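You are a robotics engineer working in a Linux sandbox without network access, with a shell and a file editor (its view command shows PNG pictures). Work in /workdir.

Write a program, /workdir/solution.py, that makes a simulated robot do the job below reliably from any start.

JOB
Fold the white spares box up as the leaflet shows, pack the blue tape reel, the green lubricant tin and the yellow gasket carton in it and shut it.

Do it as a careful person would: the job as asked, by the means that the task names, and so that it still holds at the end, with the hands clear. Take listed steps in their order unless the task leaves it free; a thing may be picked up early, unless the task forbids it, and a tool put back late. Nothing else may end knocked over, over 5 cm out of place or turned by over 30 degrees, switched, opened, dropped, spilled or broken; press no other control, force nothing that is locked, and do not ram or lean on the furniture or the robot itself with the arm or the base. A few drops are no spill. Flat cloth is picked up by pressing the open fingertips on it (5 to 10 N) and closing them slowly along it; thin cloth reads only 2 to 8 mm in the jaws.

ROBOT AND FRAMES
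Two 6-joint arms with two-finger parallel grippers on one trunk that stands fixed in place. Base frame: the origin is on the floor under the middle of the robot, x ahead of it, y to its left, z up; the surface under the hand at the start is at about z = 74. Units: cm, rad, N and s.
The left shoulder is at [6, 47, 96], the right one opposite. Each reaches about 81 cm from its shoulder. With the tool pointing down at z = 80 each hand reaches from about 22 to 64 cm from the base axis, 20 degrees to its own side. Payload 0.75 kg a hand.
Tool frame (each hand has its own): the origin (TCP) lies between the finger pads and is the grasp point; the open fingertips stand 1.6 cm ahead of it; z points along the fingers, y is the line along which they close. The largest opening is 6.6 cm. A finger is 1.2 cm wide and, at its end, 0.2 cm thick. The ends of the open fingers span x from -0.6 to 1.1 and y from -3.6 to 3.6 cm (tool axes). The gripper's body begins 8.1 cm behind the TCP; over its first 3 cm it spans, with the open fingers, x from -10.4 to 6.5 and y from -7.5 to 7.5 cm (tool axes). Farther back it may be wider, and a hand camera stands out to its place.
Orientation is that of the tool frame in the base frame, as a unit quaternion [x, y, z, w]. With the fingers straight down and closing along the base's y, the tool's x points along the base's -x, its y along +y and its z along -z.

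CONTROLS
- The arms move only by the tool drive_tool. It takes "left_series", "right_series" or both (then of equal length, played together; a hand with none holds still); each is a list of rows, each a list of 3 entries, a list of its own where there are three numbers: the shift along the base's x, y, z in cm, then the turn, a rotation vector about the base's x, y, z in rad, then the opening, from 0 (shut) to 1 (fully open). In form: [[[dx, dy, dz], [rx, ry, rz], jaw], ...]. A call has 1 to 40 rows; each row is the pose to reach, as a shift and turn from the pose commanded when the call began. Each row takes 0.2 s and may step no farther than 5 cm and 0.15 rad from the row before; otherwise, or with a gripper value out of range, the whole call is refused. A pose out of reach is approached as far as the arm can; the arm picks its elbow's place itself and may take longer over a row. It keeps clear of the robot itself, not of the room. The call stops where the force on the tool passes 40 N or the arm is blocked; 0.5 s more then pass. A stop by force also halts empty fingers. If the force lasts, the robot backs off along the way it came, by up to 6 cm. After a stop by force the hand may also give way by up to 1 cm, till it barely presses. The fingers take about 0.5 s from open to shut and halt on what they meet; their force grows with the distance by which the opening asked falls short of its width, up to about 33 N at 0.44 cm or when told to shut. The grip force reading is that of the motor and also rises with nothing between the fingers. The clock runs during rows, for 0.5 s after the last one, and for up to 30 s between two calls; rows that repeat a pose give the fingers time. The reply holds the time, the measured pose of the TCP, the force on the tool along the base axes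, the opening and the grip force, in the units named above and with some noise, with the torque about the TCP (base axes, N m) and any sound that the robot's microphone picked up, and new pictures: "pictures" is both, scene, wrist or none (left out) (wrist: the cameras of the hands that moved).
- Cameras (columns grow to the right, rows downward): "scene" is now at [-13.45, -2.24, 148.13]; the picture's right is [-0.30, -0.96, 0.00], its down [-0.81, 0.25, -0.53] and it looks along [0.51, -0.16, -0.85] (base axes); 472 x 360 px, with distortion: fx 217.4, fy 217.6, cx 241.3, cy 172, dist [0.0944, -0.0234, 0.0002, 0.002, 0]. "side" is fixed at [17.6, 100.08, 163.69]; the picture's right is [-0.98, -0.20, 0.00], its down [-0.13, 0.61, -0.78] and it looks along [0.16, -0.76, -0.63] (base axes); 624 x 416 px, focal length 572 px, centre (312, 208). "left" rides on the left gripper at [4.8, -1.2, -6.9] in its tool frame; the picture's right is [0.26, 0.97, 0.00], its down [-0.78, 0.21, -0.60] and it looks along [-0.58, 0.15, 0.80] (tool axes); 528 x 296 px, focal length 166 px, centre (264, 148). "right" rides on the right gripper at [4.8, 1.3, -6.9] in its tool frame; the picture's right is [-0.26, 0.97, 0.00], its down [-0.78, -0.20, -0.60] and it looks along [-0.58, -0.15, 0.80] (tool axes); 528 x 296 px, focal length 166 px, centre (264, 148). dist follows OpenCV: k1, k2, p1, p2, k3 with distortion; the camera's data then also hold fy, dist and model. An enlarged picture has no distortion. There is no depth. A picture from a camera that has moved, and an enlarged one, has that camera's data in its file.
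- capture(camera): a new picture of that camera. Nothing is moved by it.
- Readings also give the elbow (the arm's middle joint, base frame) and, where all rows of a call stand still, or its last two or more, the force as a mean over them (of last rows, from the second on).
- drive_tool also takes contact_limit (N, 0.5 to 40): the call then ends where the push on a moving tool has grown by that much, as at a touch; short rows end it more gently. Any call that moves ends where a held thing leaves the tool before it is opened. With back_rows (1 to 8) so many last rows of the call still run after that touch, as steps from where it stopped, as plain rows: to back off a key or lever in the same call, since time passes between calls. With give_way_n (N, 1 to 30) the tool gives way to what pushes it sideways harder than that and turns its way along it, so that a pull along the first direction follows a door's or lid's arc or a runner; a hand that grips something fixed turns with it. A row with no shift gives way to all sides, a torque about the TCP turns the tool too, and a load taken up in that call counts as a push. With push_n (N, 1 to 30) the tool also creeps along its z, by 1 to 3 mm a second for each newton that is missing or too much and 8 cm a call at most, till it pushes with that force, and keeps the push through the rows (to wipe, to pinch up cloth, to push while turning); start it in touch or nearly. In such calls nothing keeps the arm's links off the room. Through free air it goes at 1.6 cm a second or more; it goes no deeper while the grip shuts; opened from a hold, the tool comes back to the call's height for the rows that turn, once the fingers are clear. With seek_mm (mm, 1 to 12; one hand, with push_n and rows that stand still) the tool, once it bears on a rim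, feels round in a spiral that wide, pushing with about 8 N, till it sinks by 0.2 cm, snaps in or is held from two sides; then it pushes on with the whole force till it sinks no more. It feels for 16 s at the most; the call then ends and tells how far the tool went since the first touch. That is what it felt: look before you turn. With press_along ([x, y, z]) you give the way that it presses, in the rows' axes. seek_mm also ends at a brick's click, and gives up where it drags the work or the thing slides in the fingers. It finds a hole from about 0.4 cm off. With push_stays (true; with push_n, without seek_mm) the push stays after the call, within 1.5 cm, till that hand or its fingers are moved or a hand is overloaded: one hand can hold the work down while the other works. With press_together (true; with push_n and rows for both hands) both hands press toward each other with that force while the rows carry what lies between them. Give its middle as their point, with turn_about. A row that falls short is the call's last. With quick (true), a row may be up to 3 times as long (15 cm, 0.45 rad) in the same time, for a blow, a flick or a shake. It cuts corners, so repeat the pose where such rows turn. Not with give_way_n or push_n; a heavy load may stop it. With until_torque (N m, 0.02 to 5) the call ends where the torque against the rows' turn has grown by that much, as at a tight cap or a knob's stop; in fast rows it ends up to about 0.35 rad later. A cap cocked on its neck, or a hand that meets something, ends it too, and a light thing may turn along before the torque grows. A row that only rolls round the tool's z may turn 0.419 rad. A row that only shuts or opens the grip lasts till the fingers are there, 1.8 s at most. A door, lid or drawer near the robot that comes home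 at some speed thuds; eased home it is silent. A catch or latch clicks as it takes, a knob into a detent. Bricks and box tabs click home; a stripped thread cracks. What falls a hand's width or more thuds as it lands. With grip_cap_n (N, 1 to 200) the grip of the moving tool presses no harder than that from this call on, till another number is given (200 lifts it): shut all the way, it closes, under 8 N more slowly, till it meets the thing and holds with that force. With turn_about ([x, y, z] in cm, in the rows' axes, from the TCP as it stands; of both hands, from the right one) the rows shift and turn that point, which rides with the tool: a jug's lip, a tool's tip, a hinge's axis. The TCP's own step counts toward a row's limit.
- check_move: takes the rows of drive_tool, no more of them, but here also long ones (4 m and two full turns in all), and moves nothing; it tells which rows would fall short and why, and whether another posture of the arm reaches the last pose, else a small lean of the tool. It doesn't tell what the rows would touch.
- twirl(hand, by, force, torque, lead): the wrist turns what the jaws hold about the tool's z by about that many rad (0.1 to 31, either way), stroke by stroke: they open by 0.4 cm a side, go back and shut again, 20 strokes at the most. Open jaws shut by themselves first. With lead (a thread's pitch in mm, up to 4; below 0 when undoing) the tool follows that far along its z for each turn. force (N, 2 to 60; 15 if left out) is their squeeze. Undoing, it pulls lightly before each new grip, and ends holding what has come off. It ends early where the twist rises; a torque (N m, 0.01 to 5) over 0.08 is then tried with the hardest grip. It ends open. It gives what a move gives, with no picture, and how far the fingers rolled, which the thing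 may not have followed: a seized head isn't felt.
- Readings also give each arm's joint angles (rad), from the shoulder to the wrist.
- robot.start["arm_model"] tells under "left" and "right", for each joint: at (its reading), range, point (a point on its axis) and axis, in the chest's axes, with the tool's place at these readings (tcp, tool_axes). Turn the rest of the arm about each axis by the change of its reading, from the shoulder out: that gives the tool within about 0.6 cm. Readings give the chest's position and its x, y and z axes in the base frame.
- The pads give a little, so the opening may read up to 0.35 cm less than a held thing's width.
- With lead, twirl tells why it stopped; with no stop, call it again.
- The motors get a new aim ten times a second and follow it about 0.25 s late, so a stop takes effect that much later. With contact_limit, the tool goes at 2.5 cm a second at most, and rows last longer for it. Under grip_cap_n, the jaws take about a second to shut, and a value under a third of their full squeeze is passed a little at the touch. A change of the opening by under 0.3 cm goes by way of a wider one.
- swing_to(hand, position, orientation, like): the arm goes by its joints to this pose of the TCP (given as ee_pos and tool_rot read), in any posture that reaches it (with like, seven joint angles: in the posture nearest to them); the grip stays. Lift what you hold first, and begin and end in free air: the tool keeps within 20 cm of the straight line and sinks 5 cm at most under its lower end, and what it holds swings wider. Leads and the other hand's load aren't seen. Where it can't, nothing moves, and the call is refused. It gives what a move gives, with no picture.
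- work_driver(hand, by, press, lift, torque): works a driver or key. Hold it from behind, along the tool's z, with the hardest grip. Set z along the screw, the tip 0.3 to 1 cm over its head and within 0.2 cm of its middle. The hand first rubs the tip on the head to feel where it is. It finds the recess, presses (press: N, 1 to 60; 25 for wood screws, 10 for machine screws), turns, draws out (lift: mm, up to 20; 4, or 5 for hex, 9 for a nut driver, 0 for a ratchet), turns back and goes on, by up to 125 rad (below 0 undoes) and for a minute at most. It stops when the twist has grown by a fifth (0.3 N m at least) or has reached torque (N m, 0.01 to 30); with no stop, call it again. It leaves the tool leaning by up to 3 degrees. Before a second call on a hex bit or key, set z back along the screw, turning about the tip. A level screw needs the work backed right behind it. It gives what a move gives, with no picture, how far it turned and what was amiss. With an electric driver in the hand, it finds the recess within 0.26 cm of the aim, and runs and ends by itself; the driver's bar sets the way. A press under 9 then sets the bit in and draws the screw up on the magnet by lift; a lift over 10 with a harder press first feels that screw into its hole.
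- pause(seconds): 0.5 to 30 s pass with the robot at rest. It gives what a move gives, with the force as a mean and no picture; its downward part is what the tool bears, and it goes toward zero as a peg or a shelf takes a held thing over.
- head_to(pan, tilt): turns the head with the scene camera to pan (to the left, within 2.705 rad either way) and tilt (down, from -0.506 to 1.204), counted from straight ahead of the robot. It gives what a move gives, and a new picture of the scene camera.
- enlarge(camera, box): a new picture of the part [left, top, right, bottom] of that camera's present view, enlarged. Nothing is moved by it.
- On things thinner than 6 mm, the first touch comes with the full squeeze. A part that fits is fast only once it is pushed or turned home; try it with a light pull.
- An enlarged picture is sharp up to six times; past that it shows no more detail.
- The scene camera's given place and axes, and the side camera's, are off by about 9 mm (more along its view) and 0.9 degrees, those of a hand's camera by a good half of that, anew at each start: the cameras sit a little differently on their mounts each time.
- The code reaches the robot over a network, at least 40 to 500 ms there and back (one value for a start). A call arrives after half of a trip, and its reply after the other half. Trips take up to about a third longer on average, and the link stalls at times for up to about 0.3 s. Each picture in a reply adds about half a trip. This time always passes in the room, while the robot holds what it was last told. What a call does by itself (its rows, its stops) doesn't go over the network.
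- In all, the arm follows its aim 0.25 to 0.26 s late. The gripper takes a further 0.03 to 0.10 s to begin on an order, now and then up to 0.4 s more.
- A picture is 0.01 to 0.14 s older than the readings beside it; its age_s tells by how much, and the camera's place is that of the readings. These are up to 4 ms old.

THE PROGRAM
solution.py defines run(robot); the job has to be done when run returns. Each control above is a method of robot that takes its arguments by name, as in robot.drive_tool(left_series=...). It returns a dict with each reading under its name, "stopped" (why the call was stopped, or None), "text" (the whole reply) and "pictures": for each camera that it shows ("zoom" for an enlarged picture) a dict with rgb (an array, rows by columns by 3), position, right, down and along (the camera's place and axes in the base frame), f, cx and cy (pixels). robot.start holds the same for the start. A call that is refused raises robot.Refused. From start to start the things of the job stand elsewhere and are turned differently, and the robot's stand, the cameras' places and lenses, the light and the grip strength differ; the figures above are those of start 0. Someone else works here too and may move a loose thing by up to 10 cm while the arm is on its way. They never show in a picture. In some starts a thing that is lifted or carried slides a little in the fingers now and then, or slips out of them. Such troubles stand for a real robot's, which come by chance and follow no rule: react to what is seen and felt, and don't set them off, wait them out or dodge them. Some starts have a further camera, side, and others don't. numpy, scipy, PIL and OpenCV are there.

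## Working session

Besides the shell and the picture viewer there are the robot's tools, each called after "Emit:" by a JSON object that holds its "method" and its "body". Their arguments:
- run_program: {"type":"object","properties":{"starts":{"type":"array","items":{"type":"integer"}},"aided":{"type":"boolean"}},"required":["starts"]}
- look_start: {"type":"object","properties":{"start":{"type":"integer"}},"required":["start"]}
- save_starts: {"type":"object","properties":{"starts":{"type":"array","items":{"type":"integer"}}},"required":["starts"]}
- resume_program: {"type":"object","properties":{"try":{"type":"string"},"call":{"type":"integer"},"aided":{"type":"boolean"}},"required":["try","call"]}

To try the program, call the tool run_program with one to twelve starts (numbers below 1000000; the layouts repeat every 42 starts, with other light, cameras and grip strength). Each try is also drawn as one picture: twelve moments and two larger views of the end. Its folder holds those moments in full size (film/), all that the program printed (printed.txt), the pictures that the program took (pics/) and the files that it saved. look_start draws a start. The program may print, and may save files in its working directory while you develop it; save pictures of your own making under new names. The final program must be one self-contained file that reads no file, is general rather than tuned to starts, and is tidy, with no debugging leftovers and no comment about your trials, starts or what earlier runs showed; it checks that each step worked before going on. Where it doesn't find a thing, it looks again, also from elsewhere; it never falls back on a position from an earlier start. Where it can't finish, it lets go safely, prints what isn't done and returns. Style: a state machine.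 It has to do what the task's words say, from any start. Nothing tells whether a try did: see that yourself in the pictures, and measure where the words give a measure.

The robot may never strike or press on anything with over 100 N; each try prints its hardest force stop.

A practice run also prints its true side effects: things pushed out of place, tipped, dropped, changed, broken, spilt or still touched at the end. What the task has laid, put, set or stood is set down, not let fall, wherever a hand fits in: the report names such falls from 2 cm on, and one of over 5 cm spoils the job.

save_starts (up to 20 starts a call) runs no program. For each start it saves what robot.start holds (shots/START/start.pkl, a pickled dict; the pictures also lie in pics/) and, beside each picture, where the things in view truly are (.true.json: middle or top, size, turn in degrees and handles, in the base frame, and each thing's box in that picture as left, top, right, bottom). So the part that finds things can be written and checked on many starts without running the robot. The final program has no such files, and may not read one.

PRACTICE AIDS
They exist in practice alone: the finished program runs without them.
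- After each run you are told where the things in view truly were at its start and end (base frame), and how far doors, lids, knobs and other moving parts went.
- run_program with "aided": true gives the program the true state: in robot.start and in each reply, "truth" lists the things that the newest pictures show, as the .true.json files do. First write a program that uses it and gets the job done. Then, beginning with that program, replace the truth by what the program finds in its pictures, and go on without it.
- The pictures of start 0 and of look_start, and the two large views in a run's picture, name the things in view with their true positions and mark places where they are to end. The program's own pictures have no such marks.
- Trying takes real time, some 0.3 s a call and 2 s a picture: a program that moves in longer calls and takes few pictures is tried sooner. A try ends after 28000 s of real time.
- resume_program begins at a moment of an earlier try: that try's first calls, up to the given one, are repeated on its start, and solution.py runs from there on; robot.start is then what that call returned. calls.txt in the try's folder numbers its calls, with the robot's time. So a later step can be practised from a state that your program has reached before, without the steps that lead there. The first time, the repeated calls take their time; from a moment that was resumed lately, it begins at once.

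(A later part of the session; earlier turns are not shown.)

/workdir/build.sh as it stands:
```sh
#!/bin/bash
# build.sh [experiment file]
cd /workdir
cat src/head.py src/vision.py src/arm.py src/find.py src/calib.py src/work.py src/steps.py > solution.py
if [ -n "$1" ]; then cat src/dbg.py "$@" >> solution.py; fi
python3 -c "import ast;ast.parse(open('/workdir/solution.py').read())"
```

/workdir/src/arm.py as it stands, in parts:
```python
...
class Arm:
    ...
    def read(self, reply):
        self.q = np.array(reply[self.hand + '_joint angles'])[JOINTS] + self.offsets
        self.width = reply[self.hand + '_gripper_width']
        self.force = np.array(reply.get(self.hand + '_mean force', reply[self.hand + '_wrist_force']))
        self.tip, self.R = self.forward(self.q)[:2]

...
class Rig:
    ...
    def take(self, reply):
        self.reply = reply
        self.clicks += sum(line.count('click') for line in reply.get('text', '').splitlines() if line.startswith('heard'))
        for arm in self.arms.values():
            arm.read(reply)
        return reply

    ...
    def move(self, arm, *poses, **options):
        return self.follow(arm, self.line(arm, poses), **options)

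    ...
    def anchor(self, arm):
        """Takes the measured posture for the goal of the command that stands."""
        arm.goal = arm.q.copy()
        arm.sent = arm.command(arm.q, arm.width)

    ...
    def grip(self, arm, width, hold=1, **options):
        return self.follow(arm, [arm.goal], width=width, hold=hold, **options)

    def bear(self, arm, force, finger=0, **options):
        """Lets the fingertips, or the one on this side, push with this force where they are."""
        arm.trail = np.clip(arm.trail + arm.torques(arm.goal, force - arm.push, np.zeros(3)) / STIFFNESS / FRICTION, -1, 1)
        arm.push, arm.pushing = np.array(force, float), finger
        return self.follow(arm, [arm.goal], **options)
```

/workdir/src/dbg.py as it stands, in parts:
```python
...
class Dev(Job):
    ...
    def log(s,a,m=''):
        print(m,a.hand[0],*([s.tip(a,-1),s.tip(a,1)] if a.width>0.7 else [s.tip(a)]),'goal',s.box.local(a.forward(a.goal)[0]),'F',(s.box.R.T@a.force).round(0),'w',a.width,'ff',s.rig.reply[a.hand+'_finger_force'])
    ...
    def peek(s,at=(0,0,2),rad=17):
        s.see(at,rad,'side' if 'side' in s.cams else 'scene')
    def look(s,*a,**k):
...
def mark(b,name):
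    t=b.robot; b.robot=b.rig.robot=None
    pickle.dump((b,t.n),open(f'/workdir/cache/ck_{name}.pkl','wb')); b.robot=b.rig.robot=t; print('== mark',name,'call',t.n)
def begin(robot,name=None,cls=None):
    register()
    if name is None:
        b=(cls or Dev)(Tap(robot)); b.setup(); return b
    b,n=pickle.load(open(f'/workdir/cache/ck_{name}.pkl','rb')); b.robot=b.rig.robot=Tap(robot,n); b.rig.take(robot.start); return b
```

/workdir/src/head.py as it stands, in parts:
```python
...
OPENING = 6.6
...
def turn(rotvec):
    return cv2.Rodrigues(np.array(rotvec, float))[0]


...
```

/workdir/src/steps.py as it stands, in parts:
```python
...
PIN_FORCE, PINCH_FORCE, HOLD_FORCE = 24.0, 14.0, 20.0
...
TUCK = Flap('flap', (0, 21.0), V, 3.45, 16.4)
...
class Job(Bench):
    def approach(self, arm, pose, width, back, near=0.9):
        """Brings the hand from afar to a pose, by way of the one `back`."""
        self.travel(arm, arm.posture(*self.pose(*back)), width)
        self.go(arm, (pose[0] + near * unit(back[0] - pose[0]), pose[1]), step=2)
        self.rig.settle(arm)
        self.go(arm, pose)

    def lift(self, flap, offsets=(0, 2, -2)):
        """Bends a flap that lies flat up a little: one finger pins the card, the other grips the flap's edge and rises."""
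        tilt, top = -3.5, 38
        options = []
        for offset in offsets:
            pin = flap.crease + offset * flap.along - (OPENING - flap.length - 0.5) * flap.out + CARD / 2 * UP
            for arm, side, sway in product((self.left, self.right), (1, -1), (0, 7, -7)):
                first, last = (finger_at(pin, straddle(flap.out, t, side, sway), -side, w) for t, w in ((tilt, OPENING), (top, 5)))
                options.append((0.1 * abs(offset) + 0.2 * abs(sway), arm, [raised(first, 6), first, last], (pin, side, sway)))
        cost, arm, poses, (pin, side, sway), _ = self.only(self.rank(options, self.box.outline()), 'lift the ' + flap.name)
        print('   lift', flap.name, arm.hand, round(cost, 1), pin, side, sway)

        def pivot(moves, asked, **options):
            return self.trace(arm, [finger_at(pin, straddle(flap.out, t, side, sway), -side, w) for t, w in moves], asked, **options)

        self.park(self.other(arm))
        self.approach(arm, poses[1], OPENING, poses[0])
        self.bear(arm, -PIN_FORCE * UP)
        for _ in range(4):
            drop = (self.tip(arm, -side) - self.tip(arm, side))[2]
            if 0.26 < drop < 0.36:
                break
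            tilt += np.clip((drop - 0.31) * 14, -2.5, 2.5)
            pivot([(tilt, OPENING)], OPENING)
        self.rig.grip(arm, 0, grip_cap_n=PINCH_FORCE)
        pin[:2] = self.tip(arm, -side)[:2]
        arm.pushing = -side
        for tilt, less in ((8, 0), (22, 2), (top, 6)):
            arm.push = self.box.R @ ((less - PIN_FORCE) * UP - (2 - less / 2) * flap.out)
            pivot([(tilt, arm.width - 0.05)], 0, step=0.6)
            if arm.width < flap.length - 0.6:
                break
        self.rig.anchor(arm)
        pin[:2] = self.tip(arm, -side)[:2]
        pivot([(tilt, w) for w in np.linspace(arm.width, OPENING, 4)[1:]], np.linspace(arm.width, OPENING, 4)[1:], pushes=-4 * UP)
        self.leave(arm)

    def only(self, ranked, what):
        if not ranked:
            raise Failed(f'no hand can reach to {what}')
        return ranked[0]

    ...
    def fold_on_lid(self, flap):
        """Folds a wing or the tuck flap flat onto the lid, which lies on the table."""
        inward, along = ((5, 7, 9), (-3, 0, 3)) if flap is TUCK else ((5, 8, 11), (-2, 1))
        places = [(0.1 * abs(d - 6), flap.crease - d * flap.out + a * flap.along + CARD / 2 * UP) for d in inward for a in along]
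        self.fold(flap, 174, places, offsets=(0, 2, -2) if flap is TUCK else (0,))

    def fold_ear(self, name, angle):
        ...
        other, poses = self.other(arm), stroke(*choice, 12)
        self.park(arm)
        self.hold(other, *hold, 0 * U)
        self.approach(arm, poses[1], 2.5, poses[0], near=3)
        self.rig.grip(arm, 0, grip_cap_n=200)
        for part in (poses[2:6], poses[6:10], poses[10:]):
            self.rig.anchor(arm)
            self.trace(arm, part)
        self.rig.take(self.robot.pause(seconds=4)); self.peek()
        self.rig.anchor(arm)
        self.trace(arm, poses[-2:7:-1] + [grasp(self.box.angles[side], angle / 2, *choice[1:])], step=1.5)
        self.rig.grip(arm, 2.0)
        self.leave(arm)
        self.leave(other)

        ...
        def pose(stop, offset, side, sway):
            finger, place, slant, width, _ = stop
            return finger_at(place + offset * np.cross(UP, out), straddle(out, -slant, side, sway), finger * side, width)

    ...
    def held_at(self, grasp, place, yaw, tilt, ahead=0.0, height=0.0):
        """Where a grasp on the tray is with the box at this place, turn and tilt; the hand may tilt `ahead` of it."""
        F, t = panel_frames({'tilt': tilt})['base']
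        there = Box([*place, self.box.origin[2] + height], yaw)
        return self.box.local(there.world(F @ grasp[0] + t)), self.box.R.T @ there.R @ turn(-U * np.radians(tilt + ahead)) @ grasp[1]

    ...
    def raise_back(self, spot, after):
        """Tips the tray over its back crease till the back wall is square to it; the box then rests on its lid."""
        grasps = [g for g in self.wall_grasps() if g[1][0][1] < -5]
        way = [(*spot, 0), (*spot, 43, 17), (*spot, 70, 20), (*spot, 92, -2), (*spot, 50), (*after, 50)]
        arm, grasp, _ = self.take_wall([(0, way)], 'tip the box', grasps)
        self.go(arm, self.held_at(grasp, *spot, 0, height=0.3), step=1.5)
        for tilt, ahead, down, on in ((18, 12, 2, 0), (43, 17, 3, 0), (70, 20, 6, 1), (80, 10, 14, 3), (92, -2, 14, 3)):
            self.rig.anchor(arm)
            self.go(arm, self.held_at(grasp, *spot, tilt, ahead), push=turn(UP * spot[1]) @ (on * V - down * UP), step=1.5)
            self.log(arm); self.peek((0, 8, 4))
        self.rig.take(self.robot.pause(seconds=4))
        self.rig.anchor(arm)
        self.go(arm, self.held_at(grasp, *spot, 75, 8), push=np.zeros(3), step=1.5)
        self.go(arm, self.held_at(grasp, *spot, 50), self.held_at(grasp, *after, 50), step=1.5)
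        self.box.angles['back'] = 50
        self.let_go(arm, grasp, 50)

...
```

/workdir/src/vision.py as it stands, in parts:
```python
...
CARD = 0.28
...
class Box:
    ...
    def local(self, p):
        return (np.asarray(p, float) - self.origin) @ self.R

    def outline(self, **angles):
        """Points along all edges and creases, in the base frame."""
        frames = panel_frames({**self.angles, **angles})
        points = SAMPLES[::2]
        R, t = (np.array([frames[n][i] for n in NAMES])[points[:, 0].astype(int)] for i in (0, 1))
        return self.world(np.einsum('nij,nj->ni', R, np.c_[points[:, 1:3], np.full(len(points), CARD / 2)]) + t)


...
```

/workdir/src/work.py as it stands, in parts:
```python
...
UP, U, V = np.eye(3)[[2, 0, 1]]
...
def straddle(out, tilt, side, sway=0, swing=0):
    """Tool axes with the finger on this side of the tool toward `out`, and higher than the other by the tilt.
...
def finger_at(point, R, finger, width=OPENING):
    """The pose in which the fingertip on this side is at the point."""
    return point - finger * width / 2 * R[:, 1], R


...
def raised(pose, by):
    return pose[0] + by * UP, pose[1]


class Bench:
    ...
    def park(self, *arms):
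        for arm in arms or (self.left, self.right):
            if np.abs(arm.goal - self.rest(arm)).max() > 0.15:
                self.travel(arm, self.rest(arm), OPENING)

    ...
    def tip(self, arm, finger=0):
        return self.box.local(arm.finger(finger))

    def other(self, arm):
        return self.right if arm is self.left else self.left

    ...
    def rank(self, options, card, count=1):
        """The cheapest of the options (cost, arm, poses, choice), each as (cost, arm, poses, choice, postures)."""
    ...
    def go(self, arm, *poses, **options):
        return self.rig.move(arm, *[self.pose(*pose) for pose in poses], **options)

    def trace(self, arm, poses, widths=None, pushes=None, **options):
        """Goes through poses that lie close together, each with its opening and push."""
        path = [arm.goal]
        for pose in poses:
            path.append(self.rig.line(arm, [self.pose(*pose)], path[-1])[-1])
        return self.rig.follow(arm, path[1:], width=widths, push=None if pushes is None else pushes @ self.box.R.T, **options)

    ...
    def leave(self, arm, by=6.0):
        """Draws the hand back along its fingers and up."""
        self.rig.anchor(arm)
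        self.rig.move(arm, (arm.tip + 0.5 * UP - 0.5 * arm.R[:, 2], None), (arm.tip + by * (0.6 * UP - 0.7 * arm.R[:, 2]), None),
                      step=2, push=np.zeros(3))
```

Emit:
{"method": "resume_program", "body": {"try": "066_start31", "call": 357, "aided": true}}

```text
start 31: the program ran to its end; ended at 881 s after 59 calls; force stops 0; side effects: none; picture: runs/067_start31/film.png
truly, at the start (base frame, cm): white spares box middle [33.6, -0.5, 74.1], turned -74.0 degrees; blue tape reel middle [49.9, -18.2, 74.8], turned -95.0 degrees; white spares box inside top [33.7, -0.5, 74.3], turned -74.0 degrees; green lubricant tin middle [34.8, -20.5, 74.9], turned -124.0 degrees; yellow gasket carton middle [58.3, -18.8, 74.9], turned 120.0 degrees; black diffuser middle [36.1, -34.2, 75.2], turned -90.0 degrees; black diffuser middle [27.3, -34.2, 75.2], turned -90.0 degrees; black diffuser middle [44.9, -34.2, 75.2], turned -90.0 degrees; white spares box back wall middle [41.3, 1.8, 74.1], turned to -0.0 degrees (shut 90.0, open 0.0); white spares box left side middle [30.4, 10.3, 74.1], turned to 0.0 degrees (shut 90.0, open 0.0); white spares box left back ear middle [38.1, 12.6, 74.1], turned to 0.0 degrees (shut 90.0, open 0.0); cream impeller middle [36.1, -43.0, 75.0], turned -73.0 degrees; white spares box front wall middle [25.8, -2.8, 74.1], turned to -0.0 degrees (shut 90.0, open 0.0); white spares box left front ear middle [22.4, 8.0, 74.1], turned to -0.0 degrees (shut 90.0, open 0.0); white spares box wall top middle [23.4, -3.5, 74.1], turned to -0.0 degrees (shut 90.0, open 0.0); cream impeller middle [27.3, -43.0, 75.0], turned -90.0 degrees
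truly, at the end (base frame, cm): white spares box middle [28.1, 2.5, 77.7], turned -54.0 degrees; blue tape reel middle [49.9, -18.2, 74.8], turned -95.0 degrees; white spares box inside top [28.3, 2.6, 77.7], turned -54.0 degrees; green lubricant tin middle [34.8, -20.5, 74.9], turned -124.0 degrees; yellow gasket carton middle [58.3, -18.8, 74.9], turned 120.0 degrees; white spares box right back ear middle [36.7, 0.5, 76.0], turned to 88.5 degrees (shut 90.0, open 0.0); white spares box lid middle [39.8, 11.0, 74.2], turned to -0.0 degrees (shut 90.0, open 0.0); white spares box right lid wing middle [46.0, 2.9, 74.2], turned to 1.0 degrees (shut 90.0, open 0.0); white spares box back wall middle [33.7, 6.5, 74.1], turned to 36.4 degrees (shut 90.0, open 0.0); white spares box right side middle [34.5, -4.2, 79.4], turned to 90.3 degrees (shut 90.0, open 0.0); white spares box lid flap middle [45.5, 15.2, 74.5], turned to 11.9 degrees (shut 90.0, open 0.0); blue valve cap middle [45.0, 31.8, 75.7], turned -90.0 degrees; blue valve cap middle [51.8, 31.8, 75.7], turned -90.0 degrees; white spares box left back ear middle [28.8, 11.4, 76.1], turned to 88.7 degrees (shut 90.0, open 0.0); white spares box wall top middle [26.5, 1.3, 84.5], turned to 80.8 degrees (shut 90.0, open 0.0); white spares box right front ear middle [29.3, -4.6, 82.7], turned to 89.6 degrees (shut 90.0, open 0.0)
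truly, parts that move: white spares box back wall turns from 90 (shut) to 0 (open) degrees: -0 at the start, -0.3 to 80.8 on the way, 36.4 at the end; white spares box left side turns from 90 (shut) to 0 (open) degrees: 0 at the start, 0 to 90.5 on the way, 88.8 at the end; white spares box left back ear turns from 90 (shut) to 0 (open) degrees: 0 at the start, 0 to 88.9 on the way, 88.7 at the end; white spares box front wall turns from 90 (shut) to 0 (open) degrees: -0 at the start, -0 to 90.7 on the way, 89.4 at the end; white spares box left front ear turns from 90 (shut) to 0 (open) degrees: -0 at the start, -0 to -0 on the way, -0 at the end; white spares box wall top turns from 90 (shut) to 0 (open) degrees: -0 at the start, -0 to 81.5 on the way, 80.8 at the end; white spares box inner wall turns from 90 (shut) to 0 (open) degrees: 99.3 at the start, 98.1 to 100.7 on the way, 98.1 at the end; white spares box right back ear turns from 90 (shut) to 0 (open) degrees: 86 at the start, 85.9 to 89 on the way, 88.5 at the end
   see ([33.0, 4.7, 74.1], 1.0, 0) 
    tip the box left 1.9 [ 0.   -5.58  2.  ] [ 0.  0. -1.] (array([27.,  1.]), np.float64(-0.9075712110370514), 50)
 l [-3.24 -8.8   5.7 ] [-2.71 -7.98  5.15] goal [-2.74 -8.29  5.46] F [ 3. -5.  3.] w 1.12 ff 22.6
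   see ([32.6, 0.6, 75.9], -30.0, 16) sideR 90 sideL 89 earBR 86 earBL 75 earFR 90 front 91 top 81 inner 99 back 14.3 lid 2.0
 l [-1.88 -6.14 10.1 ] [-1.42 -5.44  8.67] goal [-1.08 -5.54  9.34] F [-3. -2. 10.] w 1.66 ff 23.1
   see ([33.4, 2.2, 78.5], -31.0, 35) earBL 78 back 23.0 lid 12.4
 l [ 1.48 -0.77 11.99] [ 1.49 -0.69  9.84] goal [ 1.47 -1.29 11.57] F [-7.  4. 16.] w 2.15 ff 23.6
   see ([35.4, 5.8, 79.0], -31.0, 56) earBL 86 back 55.7
 l [ 2.89  1.37 12.27] [ 2.96  1.43 10.84] goal [ 2.51  0.44 11.78] F [ 2. -3. 25.] w 1.43 ff 22.9
   see ([36.0, 6.7, 79.6], -31.0, 67) earBR 88 back 67.6
 l [ 4.06  3.1  12.46] [ 4.06  3.09 11.25] goal [ 3.76  2.52 11.56] F [-9.  8. 33.] w 1.21 ff 22.7
   see ([36.5, 7.5, 79.9], -31.0, 77) earBL 88 back 77.5
 l [-6.86 -3.6  10.58] [-6.41 -3.27  9.92] goal [-6.47 -3.41 10.14] F [ 5. -5. -1.] w 0.86 ff 22.6
   see ([27.6, 2.4, 77.9], -54.0, 39) back 39.1
[26.89  1.42 74.07] -54.42220849422215
== mark back call 384
   lift flap left 0.6 [ 0.   18.35  0.28] 1 0
   see ([28.1, 3.0, 77.7], -54.0, 37) back 36.7
== mark tuck0 call 397
   pair fold the flap left [3.8 0.9 2.8 3. ] [2 1 0] hold [ 3.   14.    0.43] [-0.49  0.2  -0.85] 3.0
[44 r3.4][156 r6.1][182 r1.4] l [-2.02 14.82  3.65] [-1.42 19.57  0.31] goal [-2.   16.36  2.96] F [  9. -14.  34.] w 5.84 ff 0.0
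   see ([28.1, 2.8, 77.7], -54.0, 37) back 36.7 flap 22.5
   see ([28.1, 2.5, 77.7], -54.0, 36) back 36.4 flap 11.9
== mark tuck call 416
```

```bash
cd /workdir; python3 - <<'E'
s=open('src/steps.py').read()
s=s.replace("""        self.bear(arm, -PIN_FORCE * UP)
""","""        self.log(arm); self.bear(arm, -PIN_FORCE * UP); self.log(arm); self.peek(flap.crease, 8)
""")
s=s.replace("""        self.rig.grip(arm, 0, grip_cap_n=PINCH_FORCE)
""","""        self.log(arm); self.rig.grip(arm, 0, grip_cap_n=PINCH_FORCE); self.log(arm); self.peek(flap.crease, 8)
""")
s=s.replace("""            pivot([(tilt, arm.width - 0.05)], 0, step=0.6)
""","""            pivot([(tilt, arm.width - 0.05)], 0, step=0.6); self.log(arm); self.peek(flap.crease, 8)
""")
open('src/steps.py','w').write(s)
E
cat > /tmp/e.py <<'E'
def run(robot):
    b=begin(robot,'back'); rig=b.rig; L,Rr=b.left,b.right; robot=b.robot
    for a in (L,Rr): rig.anchor(a)
    b.watch=('back','lid','flap'); b.look(); print(b.box.origin,np.degrees(b.box.yaw))
    b.lift(TUCK); b.look(); mark(b,'tuck0')
    for n,t in b.T.items():
        if n.endswith(('flap','box lid','back wall')): print(n,b.box.local(t['centre']))
E
./build.sh /tmp/e.py
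```

```text
(no output)
```

Emit:
{"method": "resume_program", "body": {"try": "067_start31", "call": 384, "aided": true}}

```text
start 31: the program ran to its end; ended at 840 s after 17 calls; force stops 0; side effects: none; picture: runs/068_start31/film.png
truly, at the start (base frame, cm): white spares box middle [33.6, -0.5, 74.1], turned -74.0 degrees; blue tape reel middle [49.9, -18.2, 74.8], turned -95.0 degrees; white spares box inside top [33.7, -0.5, 74.3], turned -74.0 degrees; green lubricant tin middle [34.8, -20.5, 74.9], turned -124.0 degrees; yellow gasket carton middle [58.3, -18.8, 74.9], turned 120.0 degrees; black diffuser middle [36.1, -34.2, 75.2], turned -90.0 degrees; black diffuser middle [27.3, -34.2, 75.2], turned -90.0 degrees; black diffuser middle [44.9, -34.2, 75.2], turned -90.0 degrees; white spares box back wall middle [41.3, 1.8, 74.1], turned to -0.0 degrees (shut 90.0, open 0.0); white spares box left side middle [30.4, 10.3, 74.1], turned to 0.0 degrees (shut 90.0, open 0.0); white spares box left back ear middle [38.1, 12.6, 74.1], turned to 0.0 degrees (shut 90.0, open 0.0); cream impeller middle [36.1, -43.0, 75.0], turned -73.0 degrees; white spares box front wall middle [25.8, -2.8, 74.1], turned to -0.0 degrees (shut 90.0, open 0.0); white spares box left front ear middle [22.4, 8.0, 74.1], turned to -0.0 degrees (shut 90.0, open 0.0); white spares box wall top middle [23.4, -3.5, 74.1], turned to -0.0 degrees (shut 90.0, open 0.0); cream impeller middle [27.3, -43.0, 75.0], turned -90.0 degrees
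truly, at the end (base frame, cm): white spares box middle [28.0, 2.7, 77.7], turned -55.0 degrees; blue tape reel middle [49.9, -18.2, 74.8], turned -95.0 degrees; white spares box inside top [28.2, 2.9, 77.7], turned -55.0 degrees; green lubricant tin middle [34.8, -20.5, 74.9], turned -124.0 degrees; yellow gasket carton middle [58.3, -18.8, 74.9], turned 120.0 degrees; white spares box lid flap middle [45.5, 15.2, 74.2], turned to 3.2 degrees (shut 90.0, open 0.0); white spares box lid middle [39.7, 11.1, 74.2], turned to -0.1 degrees (shut 90.0, open 0.0); white spares box right lid wing middle [45.9, 2.9, 74.2], turned to 0.9 degrees (shut 90.0, open 0.0); white spares box left lid wing middle [34.0, 19.6, 74.2], turned to 0.4 degrees (shut 90.0, open 0.0); white spares box back wall middle [33.6, 6.7, 74.2], turned to 36.9 degrees (shut 90.0, open 0.0); white spares box right back ear middle [36.6, 0.6, 76.0], turned to 88.5 degrees (shut 90.0, open 0.0); white spares box left back ear middle [28.8, 11.6, 76.1], turned to 88.8 degrees (shut 90.0, open 0.0); blue valve cap middle [45.0, 31.8, 75.7], turned -90.0 degrees; blue valve cap middle [51.8, 31.8, 75.7], turned -90.0 degrees; black thumb knob middle [37.8, 31.8, 74.9], turned -90.0 degrees; white spares box right side middle [34.3, -4.0, 79.4], turned to 90.3 degrees (shut 90.0, open 0.0)
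truly, parts that move: white spares box back wall turns from 90 (shut) to 0 (open) degrees: -0 at the start, -0.3 to 80.8 on the way, 36.9 at the end; white spares box left side turns from 90 (shut) to 0 (open) degrees: 0 at the start, 0 to 90.5 on the way, 88.8 at the end; white spares box left back ear turns from 90 (shut) to 0 (open) degrees: 0 at the start, 0 to 88.9 on the way, 88.8 at the end; white spares box front wall turns from 90 (shut) to 0 (open) degrees: -0 at the start, -0 to 90.7 on the way, 89.4 at the end; white spares box left front ear turns from 90 (shut) to 0 (open) degrees: -0 at the start, -0 to -0 on the way, -0 at the end; white spares box wall top turns from 90 (shut) to 0 (open) degrees: -0 at the start, -0 to 81.5 on the way, 80.6 at the end; white spares box inner wall turns from 90 (shut) to 0 (open) degrees: 99.3 at the start, 98.3 to 100.7 on the way, 98.3 at the end; white spares box right side turns from 90 (shut) to 0 (open) degrees: 90.3 at the start, 90.3 to 90.3 on the way, 90.3 at the end
   see ([27.6, 2.3, 77.9], -55.0, 39) sideR 90 sideL 89 earBR 89 earBL 89 front 89 top 81 inner 98 back 39.1
[26.89  1.33 74.07] -54.621476059533556
   lift flap left 0.6 [ 0.   18.35  0.28] 1 0
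 l [ 0.01 18.46  0.32] [ 0.01 25.04 -0.07] goal [-0.01 21.64  0.08] F [-8. -1.  4.] w 6.59 ff 0.0
 l [-0.07 18.55  0.24] [-0.01 25.03 -0.07] goal [-0.01 21.64  0.08] F [ 0. -2. 28.] w 6.49 ff 0.1
   see ([27.6, 2.3, 77.9], -55.0, 39) back 39.1
 l [-0.07 18.55  0.24] [-0.01 25.03 -0.07] goal [-0.01 21.64  0.08] F [ 0. -2. 28.] w 6.49 ff 0.1
 l [-0.06 18.78  0.18] [ 0.02 24.75 -0.11] goal [-0.01 21.64  0.08] F [ 1. -0. 29.] w 5.97 ff 13.4
   see ([27.7, 2.4, 77.8], -55.0, 38) back 38.3
 l [-0.12 18.86  0.2 ] [-0.1  24.65  0.92] goal [-0.06 21.71  0.69] F [ 3.  7. 20.] w 5.84 ff 13.5
   see ([27.7, 2.4, 77.8], -55.0, 38) back 38.3 flap 17.2
 l [-0.17 18.93  0.27] goal [-0.06 21.47  1.36] F [ 6.  0. 10.] w 0.0 ff 17.6
   see ([27.8, 2.6, 77.8], -55.0, 38) back 37.8 flap 3.0
   see ([28.0, 2.7, 77.7], -55.0, 37) back 36.9 flap 3.2
== mark tuck0 call 401
white spares box back wall [-0.38  7.89  0.13]
white spares box lid [-0.42 15.41  0.13]
white spares box lid flap [-0.39 22.51  0.13]
```

```bash
cd /workdir; python3 - <<'E'
s=open('src/steps.py').read()
a=s.index("    def lift(self"); b=s.index("    def only(self")
s=s[:a]+'''    def lift(self, flap, offsets=(0, 2, -2)):
        """Bends a flap that lies flat up a little: one finger pins the card, the other grips the flap's edge and rises."""
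        opening, pinch = min(flap.length + 1.9, OPENING), np.clip(3.8 * flap.width / flap.length, 14, 18)
        tilt, top = -np.degrees(0.38 / opening), 34
        options = []
        for offset in offsets:
            pin = flap.crease + offset * flap.along - (opening - flap.length - 0.6) * flap.out + CARD / 2 * UP
            for arm, side, sway in product((self.left, self.right), (1, -1), (0, 7, -7)):
                first, last = (finger_at(pin, straddle(flap.out, t, side, sway), -side, w) for t, w in ((tilt, opening), (top, opening - 1)))
                options.append((0.1 * abs(offset) + 0.2 * abs(sway), arm, [raised(first, 6), first, last], (pin, side, sway)))
        cost, arm, poses, (pin, side, sway), _ = self.only(self.rank(options, self.box.outline()), 'lift the ' + flap.name)
        print('   lift', flap.name, arm.hand, round(cost, 1), pin, side, sway)

        def pivot(moves, asked, **options):
            return self.trace(arm, [finger_at(pin, straddle(flap.out, t, side, sway), -side, w) for t, w in moves], asked, **options)

        self.park(self.other(arm))
        self.approach(arm, poses[1], opening, poses[0])
        self.bear(arm, -PIN_FORCE * UP); self.log(arm)
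        for _ in range(4):
            drop = (self.tip(arm, -side) - self.tip(arm, side))[2]
            if 0.26 < drop < 0.36:
                break
            tilt += np.clip((drop - 0.31) * 14, -2.5, 2.5)
            pivot([(tilt, opening)], opening)
        self.log(arm); self.rig.grip(arm, 0, hold=0, grip_cap_n=pinch); self.log(arm)
        pin[:2] = self.tip(arm, -side)[:2]
        arm.pushing = -side
        for tilt, less in ((10, 0), (22, 2), (top, 6)):
            arm.push = self.box.R @ ((less - PIN_FORCE) * UP - (pinch - 12) * (1 - less / 4) * flap.out)
            pivot([(tilt, arm.width - 0.05)], 0, step=0.6); self.log(arm); self.peek(flap.crease, 8)
            if arm.width < flap.length - 0.6:
                break
        self.rig.anchor(arm)
        pin[:2] = self.tip(arm, -side)[:2]
        pivot([(tilt, w) for w in np.linspace(arm.width, OPENING, 4)[1:]], np.linspace(arm.width, OPENING, 4)[1:], pushes=-4 * UP)
        self.leave(arm)

'''+s[b:]
s=s.replace("""        self.rig.take(self.robot.pause(seconds=4))
        self.rig.anchor(arm)
        self.go(arm, self.held_at(grasp, *spot, 75, 8)""","""        for _ in range(5):
            if arm.width < 1.0:
                break
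            self.rig.anchor(arm)
            self.rig.move(arm, (arm.tip + turn(UP * spot[1]) @ V, self.pose(*self.held_at(grasp, *spot, 90))[1])); self.log(arm); self.peek((0, 8, 4))
        self.rig.take(self.robot.pause(seconds=4))
        self.rig.anchor(arm)
        self.go(arm, self.held_at(grasp, *spot, 75, 8)""")
s=s.replace("((18, 12, 2, 0), (43, 17, 3, 0), (70, 20, 6, 1), (80, 10, 14, 3), (92, -2, 14, 3))","((18, 12, 0, 0), (38, 20, 1, 0), (58, 28, 3, 0), (72, 18, 9, 2), (86, 4, 10, 2))")
open('src/steps.py','w').write(s)
E
cat > /tmp/e.py <<'E'
def run(robot):
    b=begin(robot,'latched'); rig=b.rig; L,Rr=b.left,b.right; robot=b.robot
    for a in (L,Rr): rig.anchor(a)
    b.watch=('back','lid'); b.look()
    b.raise_back((np.array([33,0.0]),np.radians(-30)),(np.array([27,1.0]),np.radians(-52))); b.look(); print(b.box.origin,np.degrees(b.box.yaw)); mark(b,'back')
    b.watch=('back','lid','flap')
    if b.box.angles['tilt']<20: return
    for i in range(3):
        b.lift(TUCK); b.look()
        if b.box.angles['flap']>8: break
    mark(b,'tuck0')
    b.fold_on_lid(TUCK); b.look(); mark(b,'tuck')
E
./build.sh /tmp/e.py
```

```text
(no output)
```

Emit:
{"method": "resume_program", "body": {"try": "066_start31", "call": 357, "aided": true}}

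```text
start 31: the program ran to its end; ended at 916 s after 82 calls; force stops 1, the hardest at 42 N; side effects: none; picture: runs/069_start31/film.png
truly, at the start (base frame, cm): white spares box middle [33.6, -0.5, 74.1], turned -74.0 degrees; blue tape reel middle [49.9, -18.2, 74.8], turned -95.0 degrees; white spares box inside top [33.7, -0.5, 74.3], turned -74.0 degrees; green lubricant tin middle [34.8, -20.5, 74.9], turned -124.0 degrees; yellow gasket carton middle [58.3, -18.8, 74.9], turned 120.0 degrees; black diffuser middle [36.1, -34.2, 75.2], turned -90.0 degrees; black diffuser middle [27.3, -34.2, 75.2], turned -90.0 degrees; black diffuser middle [44.9, -34.2, 75.2], turned -90.0 degrees; white spares box back wall middle [41.3, 1.8, 74.1], turned to -0.0 degrees (shut 90.0, open 0.0); white spares box left side middle [30.4, 10.3, 74.1], turned to 0.0 degrees (shut 90.0, open 0.0); white spares box left back ear middle [38.1, 12.6, 74.1], turned to 0.0 degrees (shut 90.0, open 0.0); cream impeller middle [36.1, -43.0, 75.0], turned -73.0 degrees; white spares box front wall middle [25.8, -2.8, 74.1], turned to -0.0 degrees (shut 90.0, open 0.0); white spares box left front ear middle [22.4, 8.0, 74.1], turned to -0.0 degrees (shut 90.0, open 0.0); white spares box wall top middle [23.4, -3.5, 74.1], turned to -0.0 degrees (shut 90.0, open 0.0); cream impeller middle [27.3, -43.0, 75.0], turned -90.0 degrees
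truly, at the end (base frame, cm): white spares box middle [27.7, -0.1, 77.9], turned -48.0 degrees; blue tape reel middle [49.9, -18.2, 74.8], turned -95.0 degrees; white spares box inside top [27.9, 0.1, 77.9], turned -48.0 degrees; green lubricant tin middle [34.8, -20.5, 74.9], turned -124.0 degrees; yellow gasket carton middle [58.3, -18.8, 74.9], turned 120.0 degrees; white spares box right back ear middle [36.5, -1.2, 75.9], turned to 88.0 degrees (shut 90.0, open 0.0); white spares box lid middle [38.3, 9.5, 74.2], turned to -0.0 degrees (shut 90.0, open 0.0); white spares box right lid wing middle [45.4, 2.1, 74.2], turned to 0.7 degrees (shut 90.0, open 0.0); white spares box right side middle [34.9, -5.9, 79.6], turned to 90.3 degrees (shut 90.0, open 0.0); white spares box back wall middle [32.7, 4.4, 74.1], turned to 39.9 degrees (shut 90.0, open 0.0); white spares box lid flap middle [43.1, 13.9, 75.4], turned to 47.8 degrees (shut 90.0, open 0.0); white spares box wall top middle [26.6, -1.1, 84.9], turned to 81.3 degrees (shut 90.0, open 0.0); white spares box inner wall middle [25.9, -1.8, 83.0], turned to 97.6 degrees (shut 90.0, open 0.0); white spares box left back ear middle [27.4, 8.8, 76.0], turned to 89.0 degrees (shut 90.0, open 0.0); white spares box front wall middle [25.4, -2.2, 83.4], turned to 89.4 degrees (shut 90.0, open 0.0); white spares box left lid wing middle [31.6, 17.3, 74.2], turned to 0.7 degrees (shut 90.0, open 0.0)
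truly, parts that move: white spares box back wall turns from 90 (shut) to 0 (open) degrees: -0 at the start, -0.4 to 88.8 on the way, 39.9 at the end; white spares box left side turns from 90 (shut) to 0 (open) degrees: 0 at the start, 0 to 90.5 on the way, 88.8 at the end; white spares box left back ear turns from 90 (shut) to 0 (open) degrees: 0 at the start, 0 to 89.5 on the way, 89 at the end; white spares box front wall turns from 90 (shut) to 0 (open) degrees: -0 at the start, -0 to 90.7 on the way, 89.4 at the end; white spares box left front ear turns from 90 (shut) to 0 (open) degrees: -0 at the start, -0 to -0 on the way, -0 at the end; white spares box wall top turns from 90 (shut) to 0 (open) degrees: -0 at the start, -0 to 81.7 on the way, 81.3 at the end; white spares box inner wall turns from 90 (shut) to 0 (open) degrees: 99.3 at the start, 97.6 to 100.8 on the way, 97.6 at the end; white spares box right side turns from 90 (shut) to 0 (open) degrees: 90.3 at the start, 90.3 to 90.3 on the way, 90.3 at the end
2.7
   see ([35.4, 6.2, 79.9], -31.0, 77) earBL 88 back 77.6
 l [ 4.69  3.94 12.12] [ 4.69  3.95 11.23] goal [ 3.85  3.13 12.01] F [-3.  7. 24.] w 0.89 ff 22.9
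   see ([36.1, 6.8, 80.0], -30.0, 88) earBR 89 back 88.3
 l [-7.18 -3.81 10.69] [-6.72 -3.48 10.01] goal [-6.47 -3.41 10.14] F [ 3. -6.  4.] w 0.89 ff 23.0
   see ([27.6, 2.5, 78.3], -55.0, 45) back 45.1
[26.55  1.28 74.07] -54.534736023696546
== mark back call 386
   lift flap left 0.5 [ 0.   19.7   0.28] 1 0
 l [-0.08 19.76  0.22] [-0.01 25.07 -0.07] goal [-0.01 22.37  0.09] F [ 2. -2. 25.] w 5.31 ff 0.0
 l [-0.08 19.76  0.22] [-0.01 25.07 -0.07] goal [-0.01 22.37  0.09] F [ 2. -2. 25.] w 5.31 ff 0.0
 l [-0.05 19.96  0.26] [ 0.01 24.63 -0.01] goal [-0.01 22.37  0.09] F [-2. -2. 25.] w 4.68 ff 17.6
 l [-0.   18.35  0.3 ] [-0.33 22.96  0.7 ] goal [-0.05 22.24  0.68] F [ 2. 12. 19.] w 4.64 ff 16.3
   see ([27.1, 0.2, 78.1], -50.0, 41) back 41.4 flap 11.6
 l [-0.23 18.54  0.25] goal [-0.05 22.09  1.14] F [ 5.  2. 12.] w 0.02 ff 1.4
   see ([27.2, 0.5, 78.0], -50.0, 41) back 41.2 flap 4.6
   see ([27.6, 2.0, 78.0], -52.0, 40) back 40.7 lid -0.7 flap 3.9
   lift flap left 0.5 [ 0.   19.7   0.28] 1 0
 l [-0.24 19.67  0.23] [-0.15 24.97 -0.06] goal [-0.01 22.37  0.09] F [-4. -3. 29.] w 5.31 ff 0.0
 l [-0.24 19.67  0.23] [-0.15 24.97 -0.06] goal [-0.01 22.37  0.09] F [-4. -3. 29.] w 5.31 ff 0.0
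 l [-0.18 19.92  0.27] [-0.09 24.75  0.  ] goal [-0.01 22.37  0.09] F [-5. -2. 30.] w 4.83 ff 16.8
 l [-0.12 18.82  0.3 ] [-0.43 23.57  0.77] goal [-0.18 22.28  0.7 ] F [ 3. 14. 22.] w 4.78 ff 15.9
   see ([28.0, 0.2, 78.0], -48.0, 40) back 40.2 flap 16.8
 l [-0.12 19.08  0.25] [-0.46 23.29  1.55] goal [-0.18 22.12  1.17] F [-1. 10. 26.] w 4.42 ff 16.2
   see ([28.0, 0.2, 78.0], -48.0, 40) back 40.2 flap 32.2
 l [-0.24 19.99  0.37] [-0.39 22.72  1.98] goal [-0.18 21.74  1.5 ] F [-1. -2. 24.] w 3.18 ff 18.1
   see ([27.7, 0.0, 77.9], -48.0, 40) back 40.0 flap 37.8
   see ([27.7, 0.1, 77.9], -48.0, 40) back 40.0 flap 15.0
== mark tuck0 call 417
   pair fold the flap left [1.7 0.5 1.1 3.1] [2 1 0] hold [ 3.   14.    0.43] [-0.46  0.26 -0.85] 5.0
[73 r2.6][157 r7.2]   STOP 433 stopped in row 13 (left hand): the force on the tool passed its limit at 42 N (the readings are from after the
 l [-3.34 14.56  3.88] [-2.65 19.14  0.45] goal [-3.05 16.81  2.15] F [-4. -1.  2.] w 5.76 ff 0.0
   see ([27.8, -0.1, 77.9], -48.0, 40) back 39.9 flap 44.9
   see ([27.7, -0.1, 77.9], -48.0, 40) back 39.9 flap 47.8
== mark tuck call 439
```

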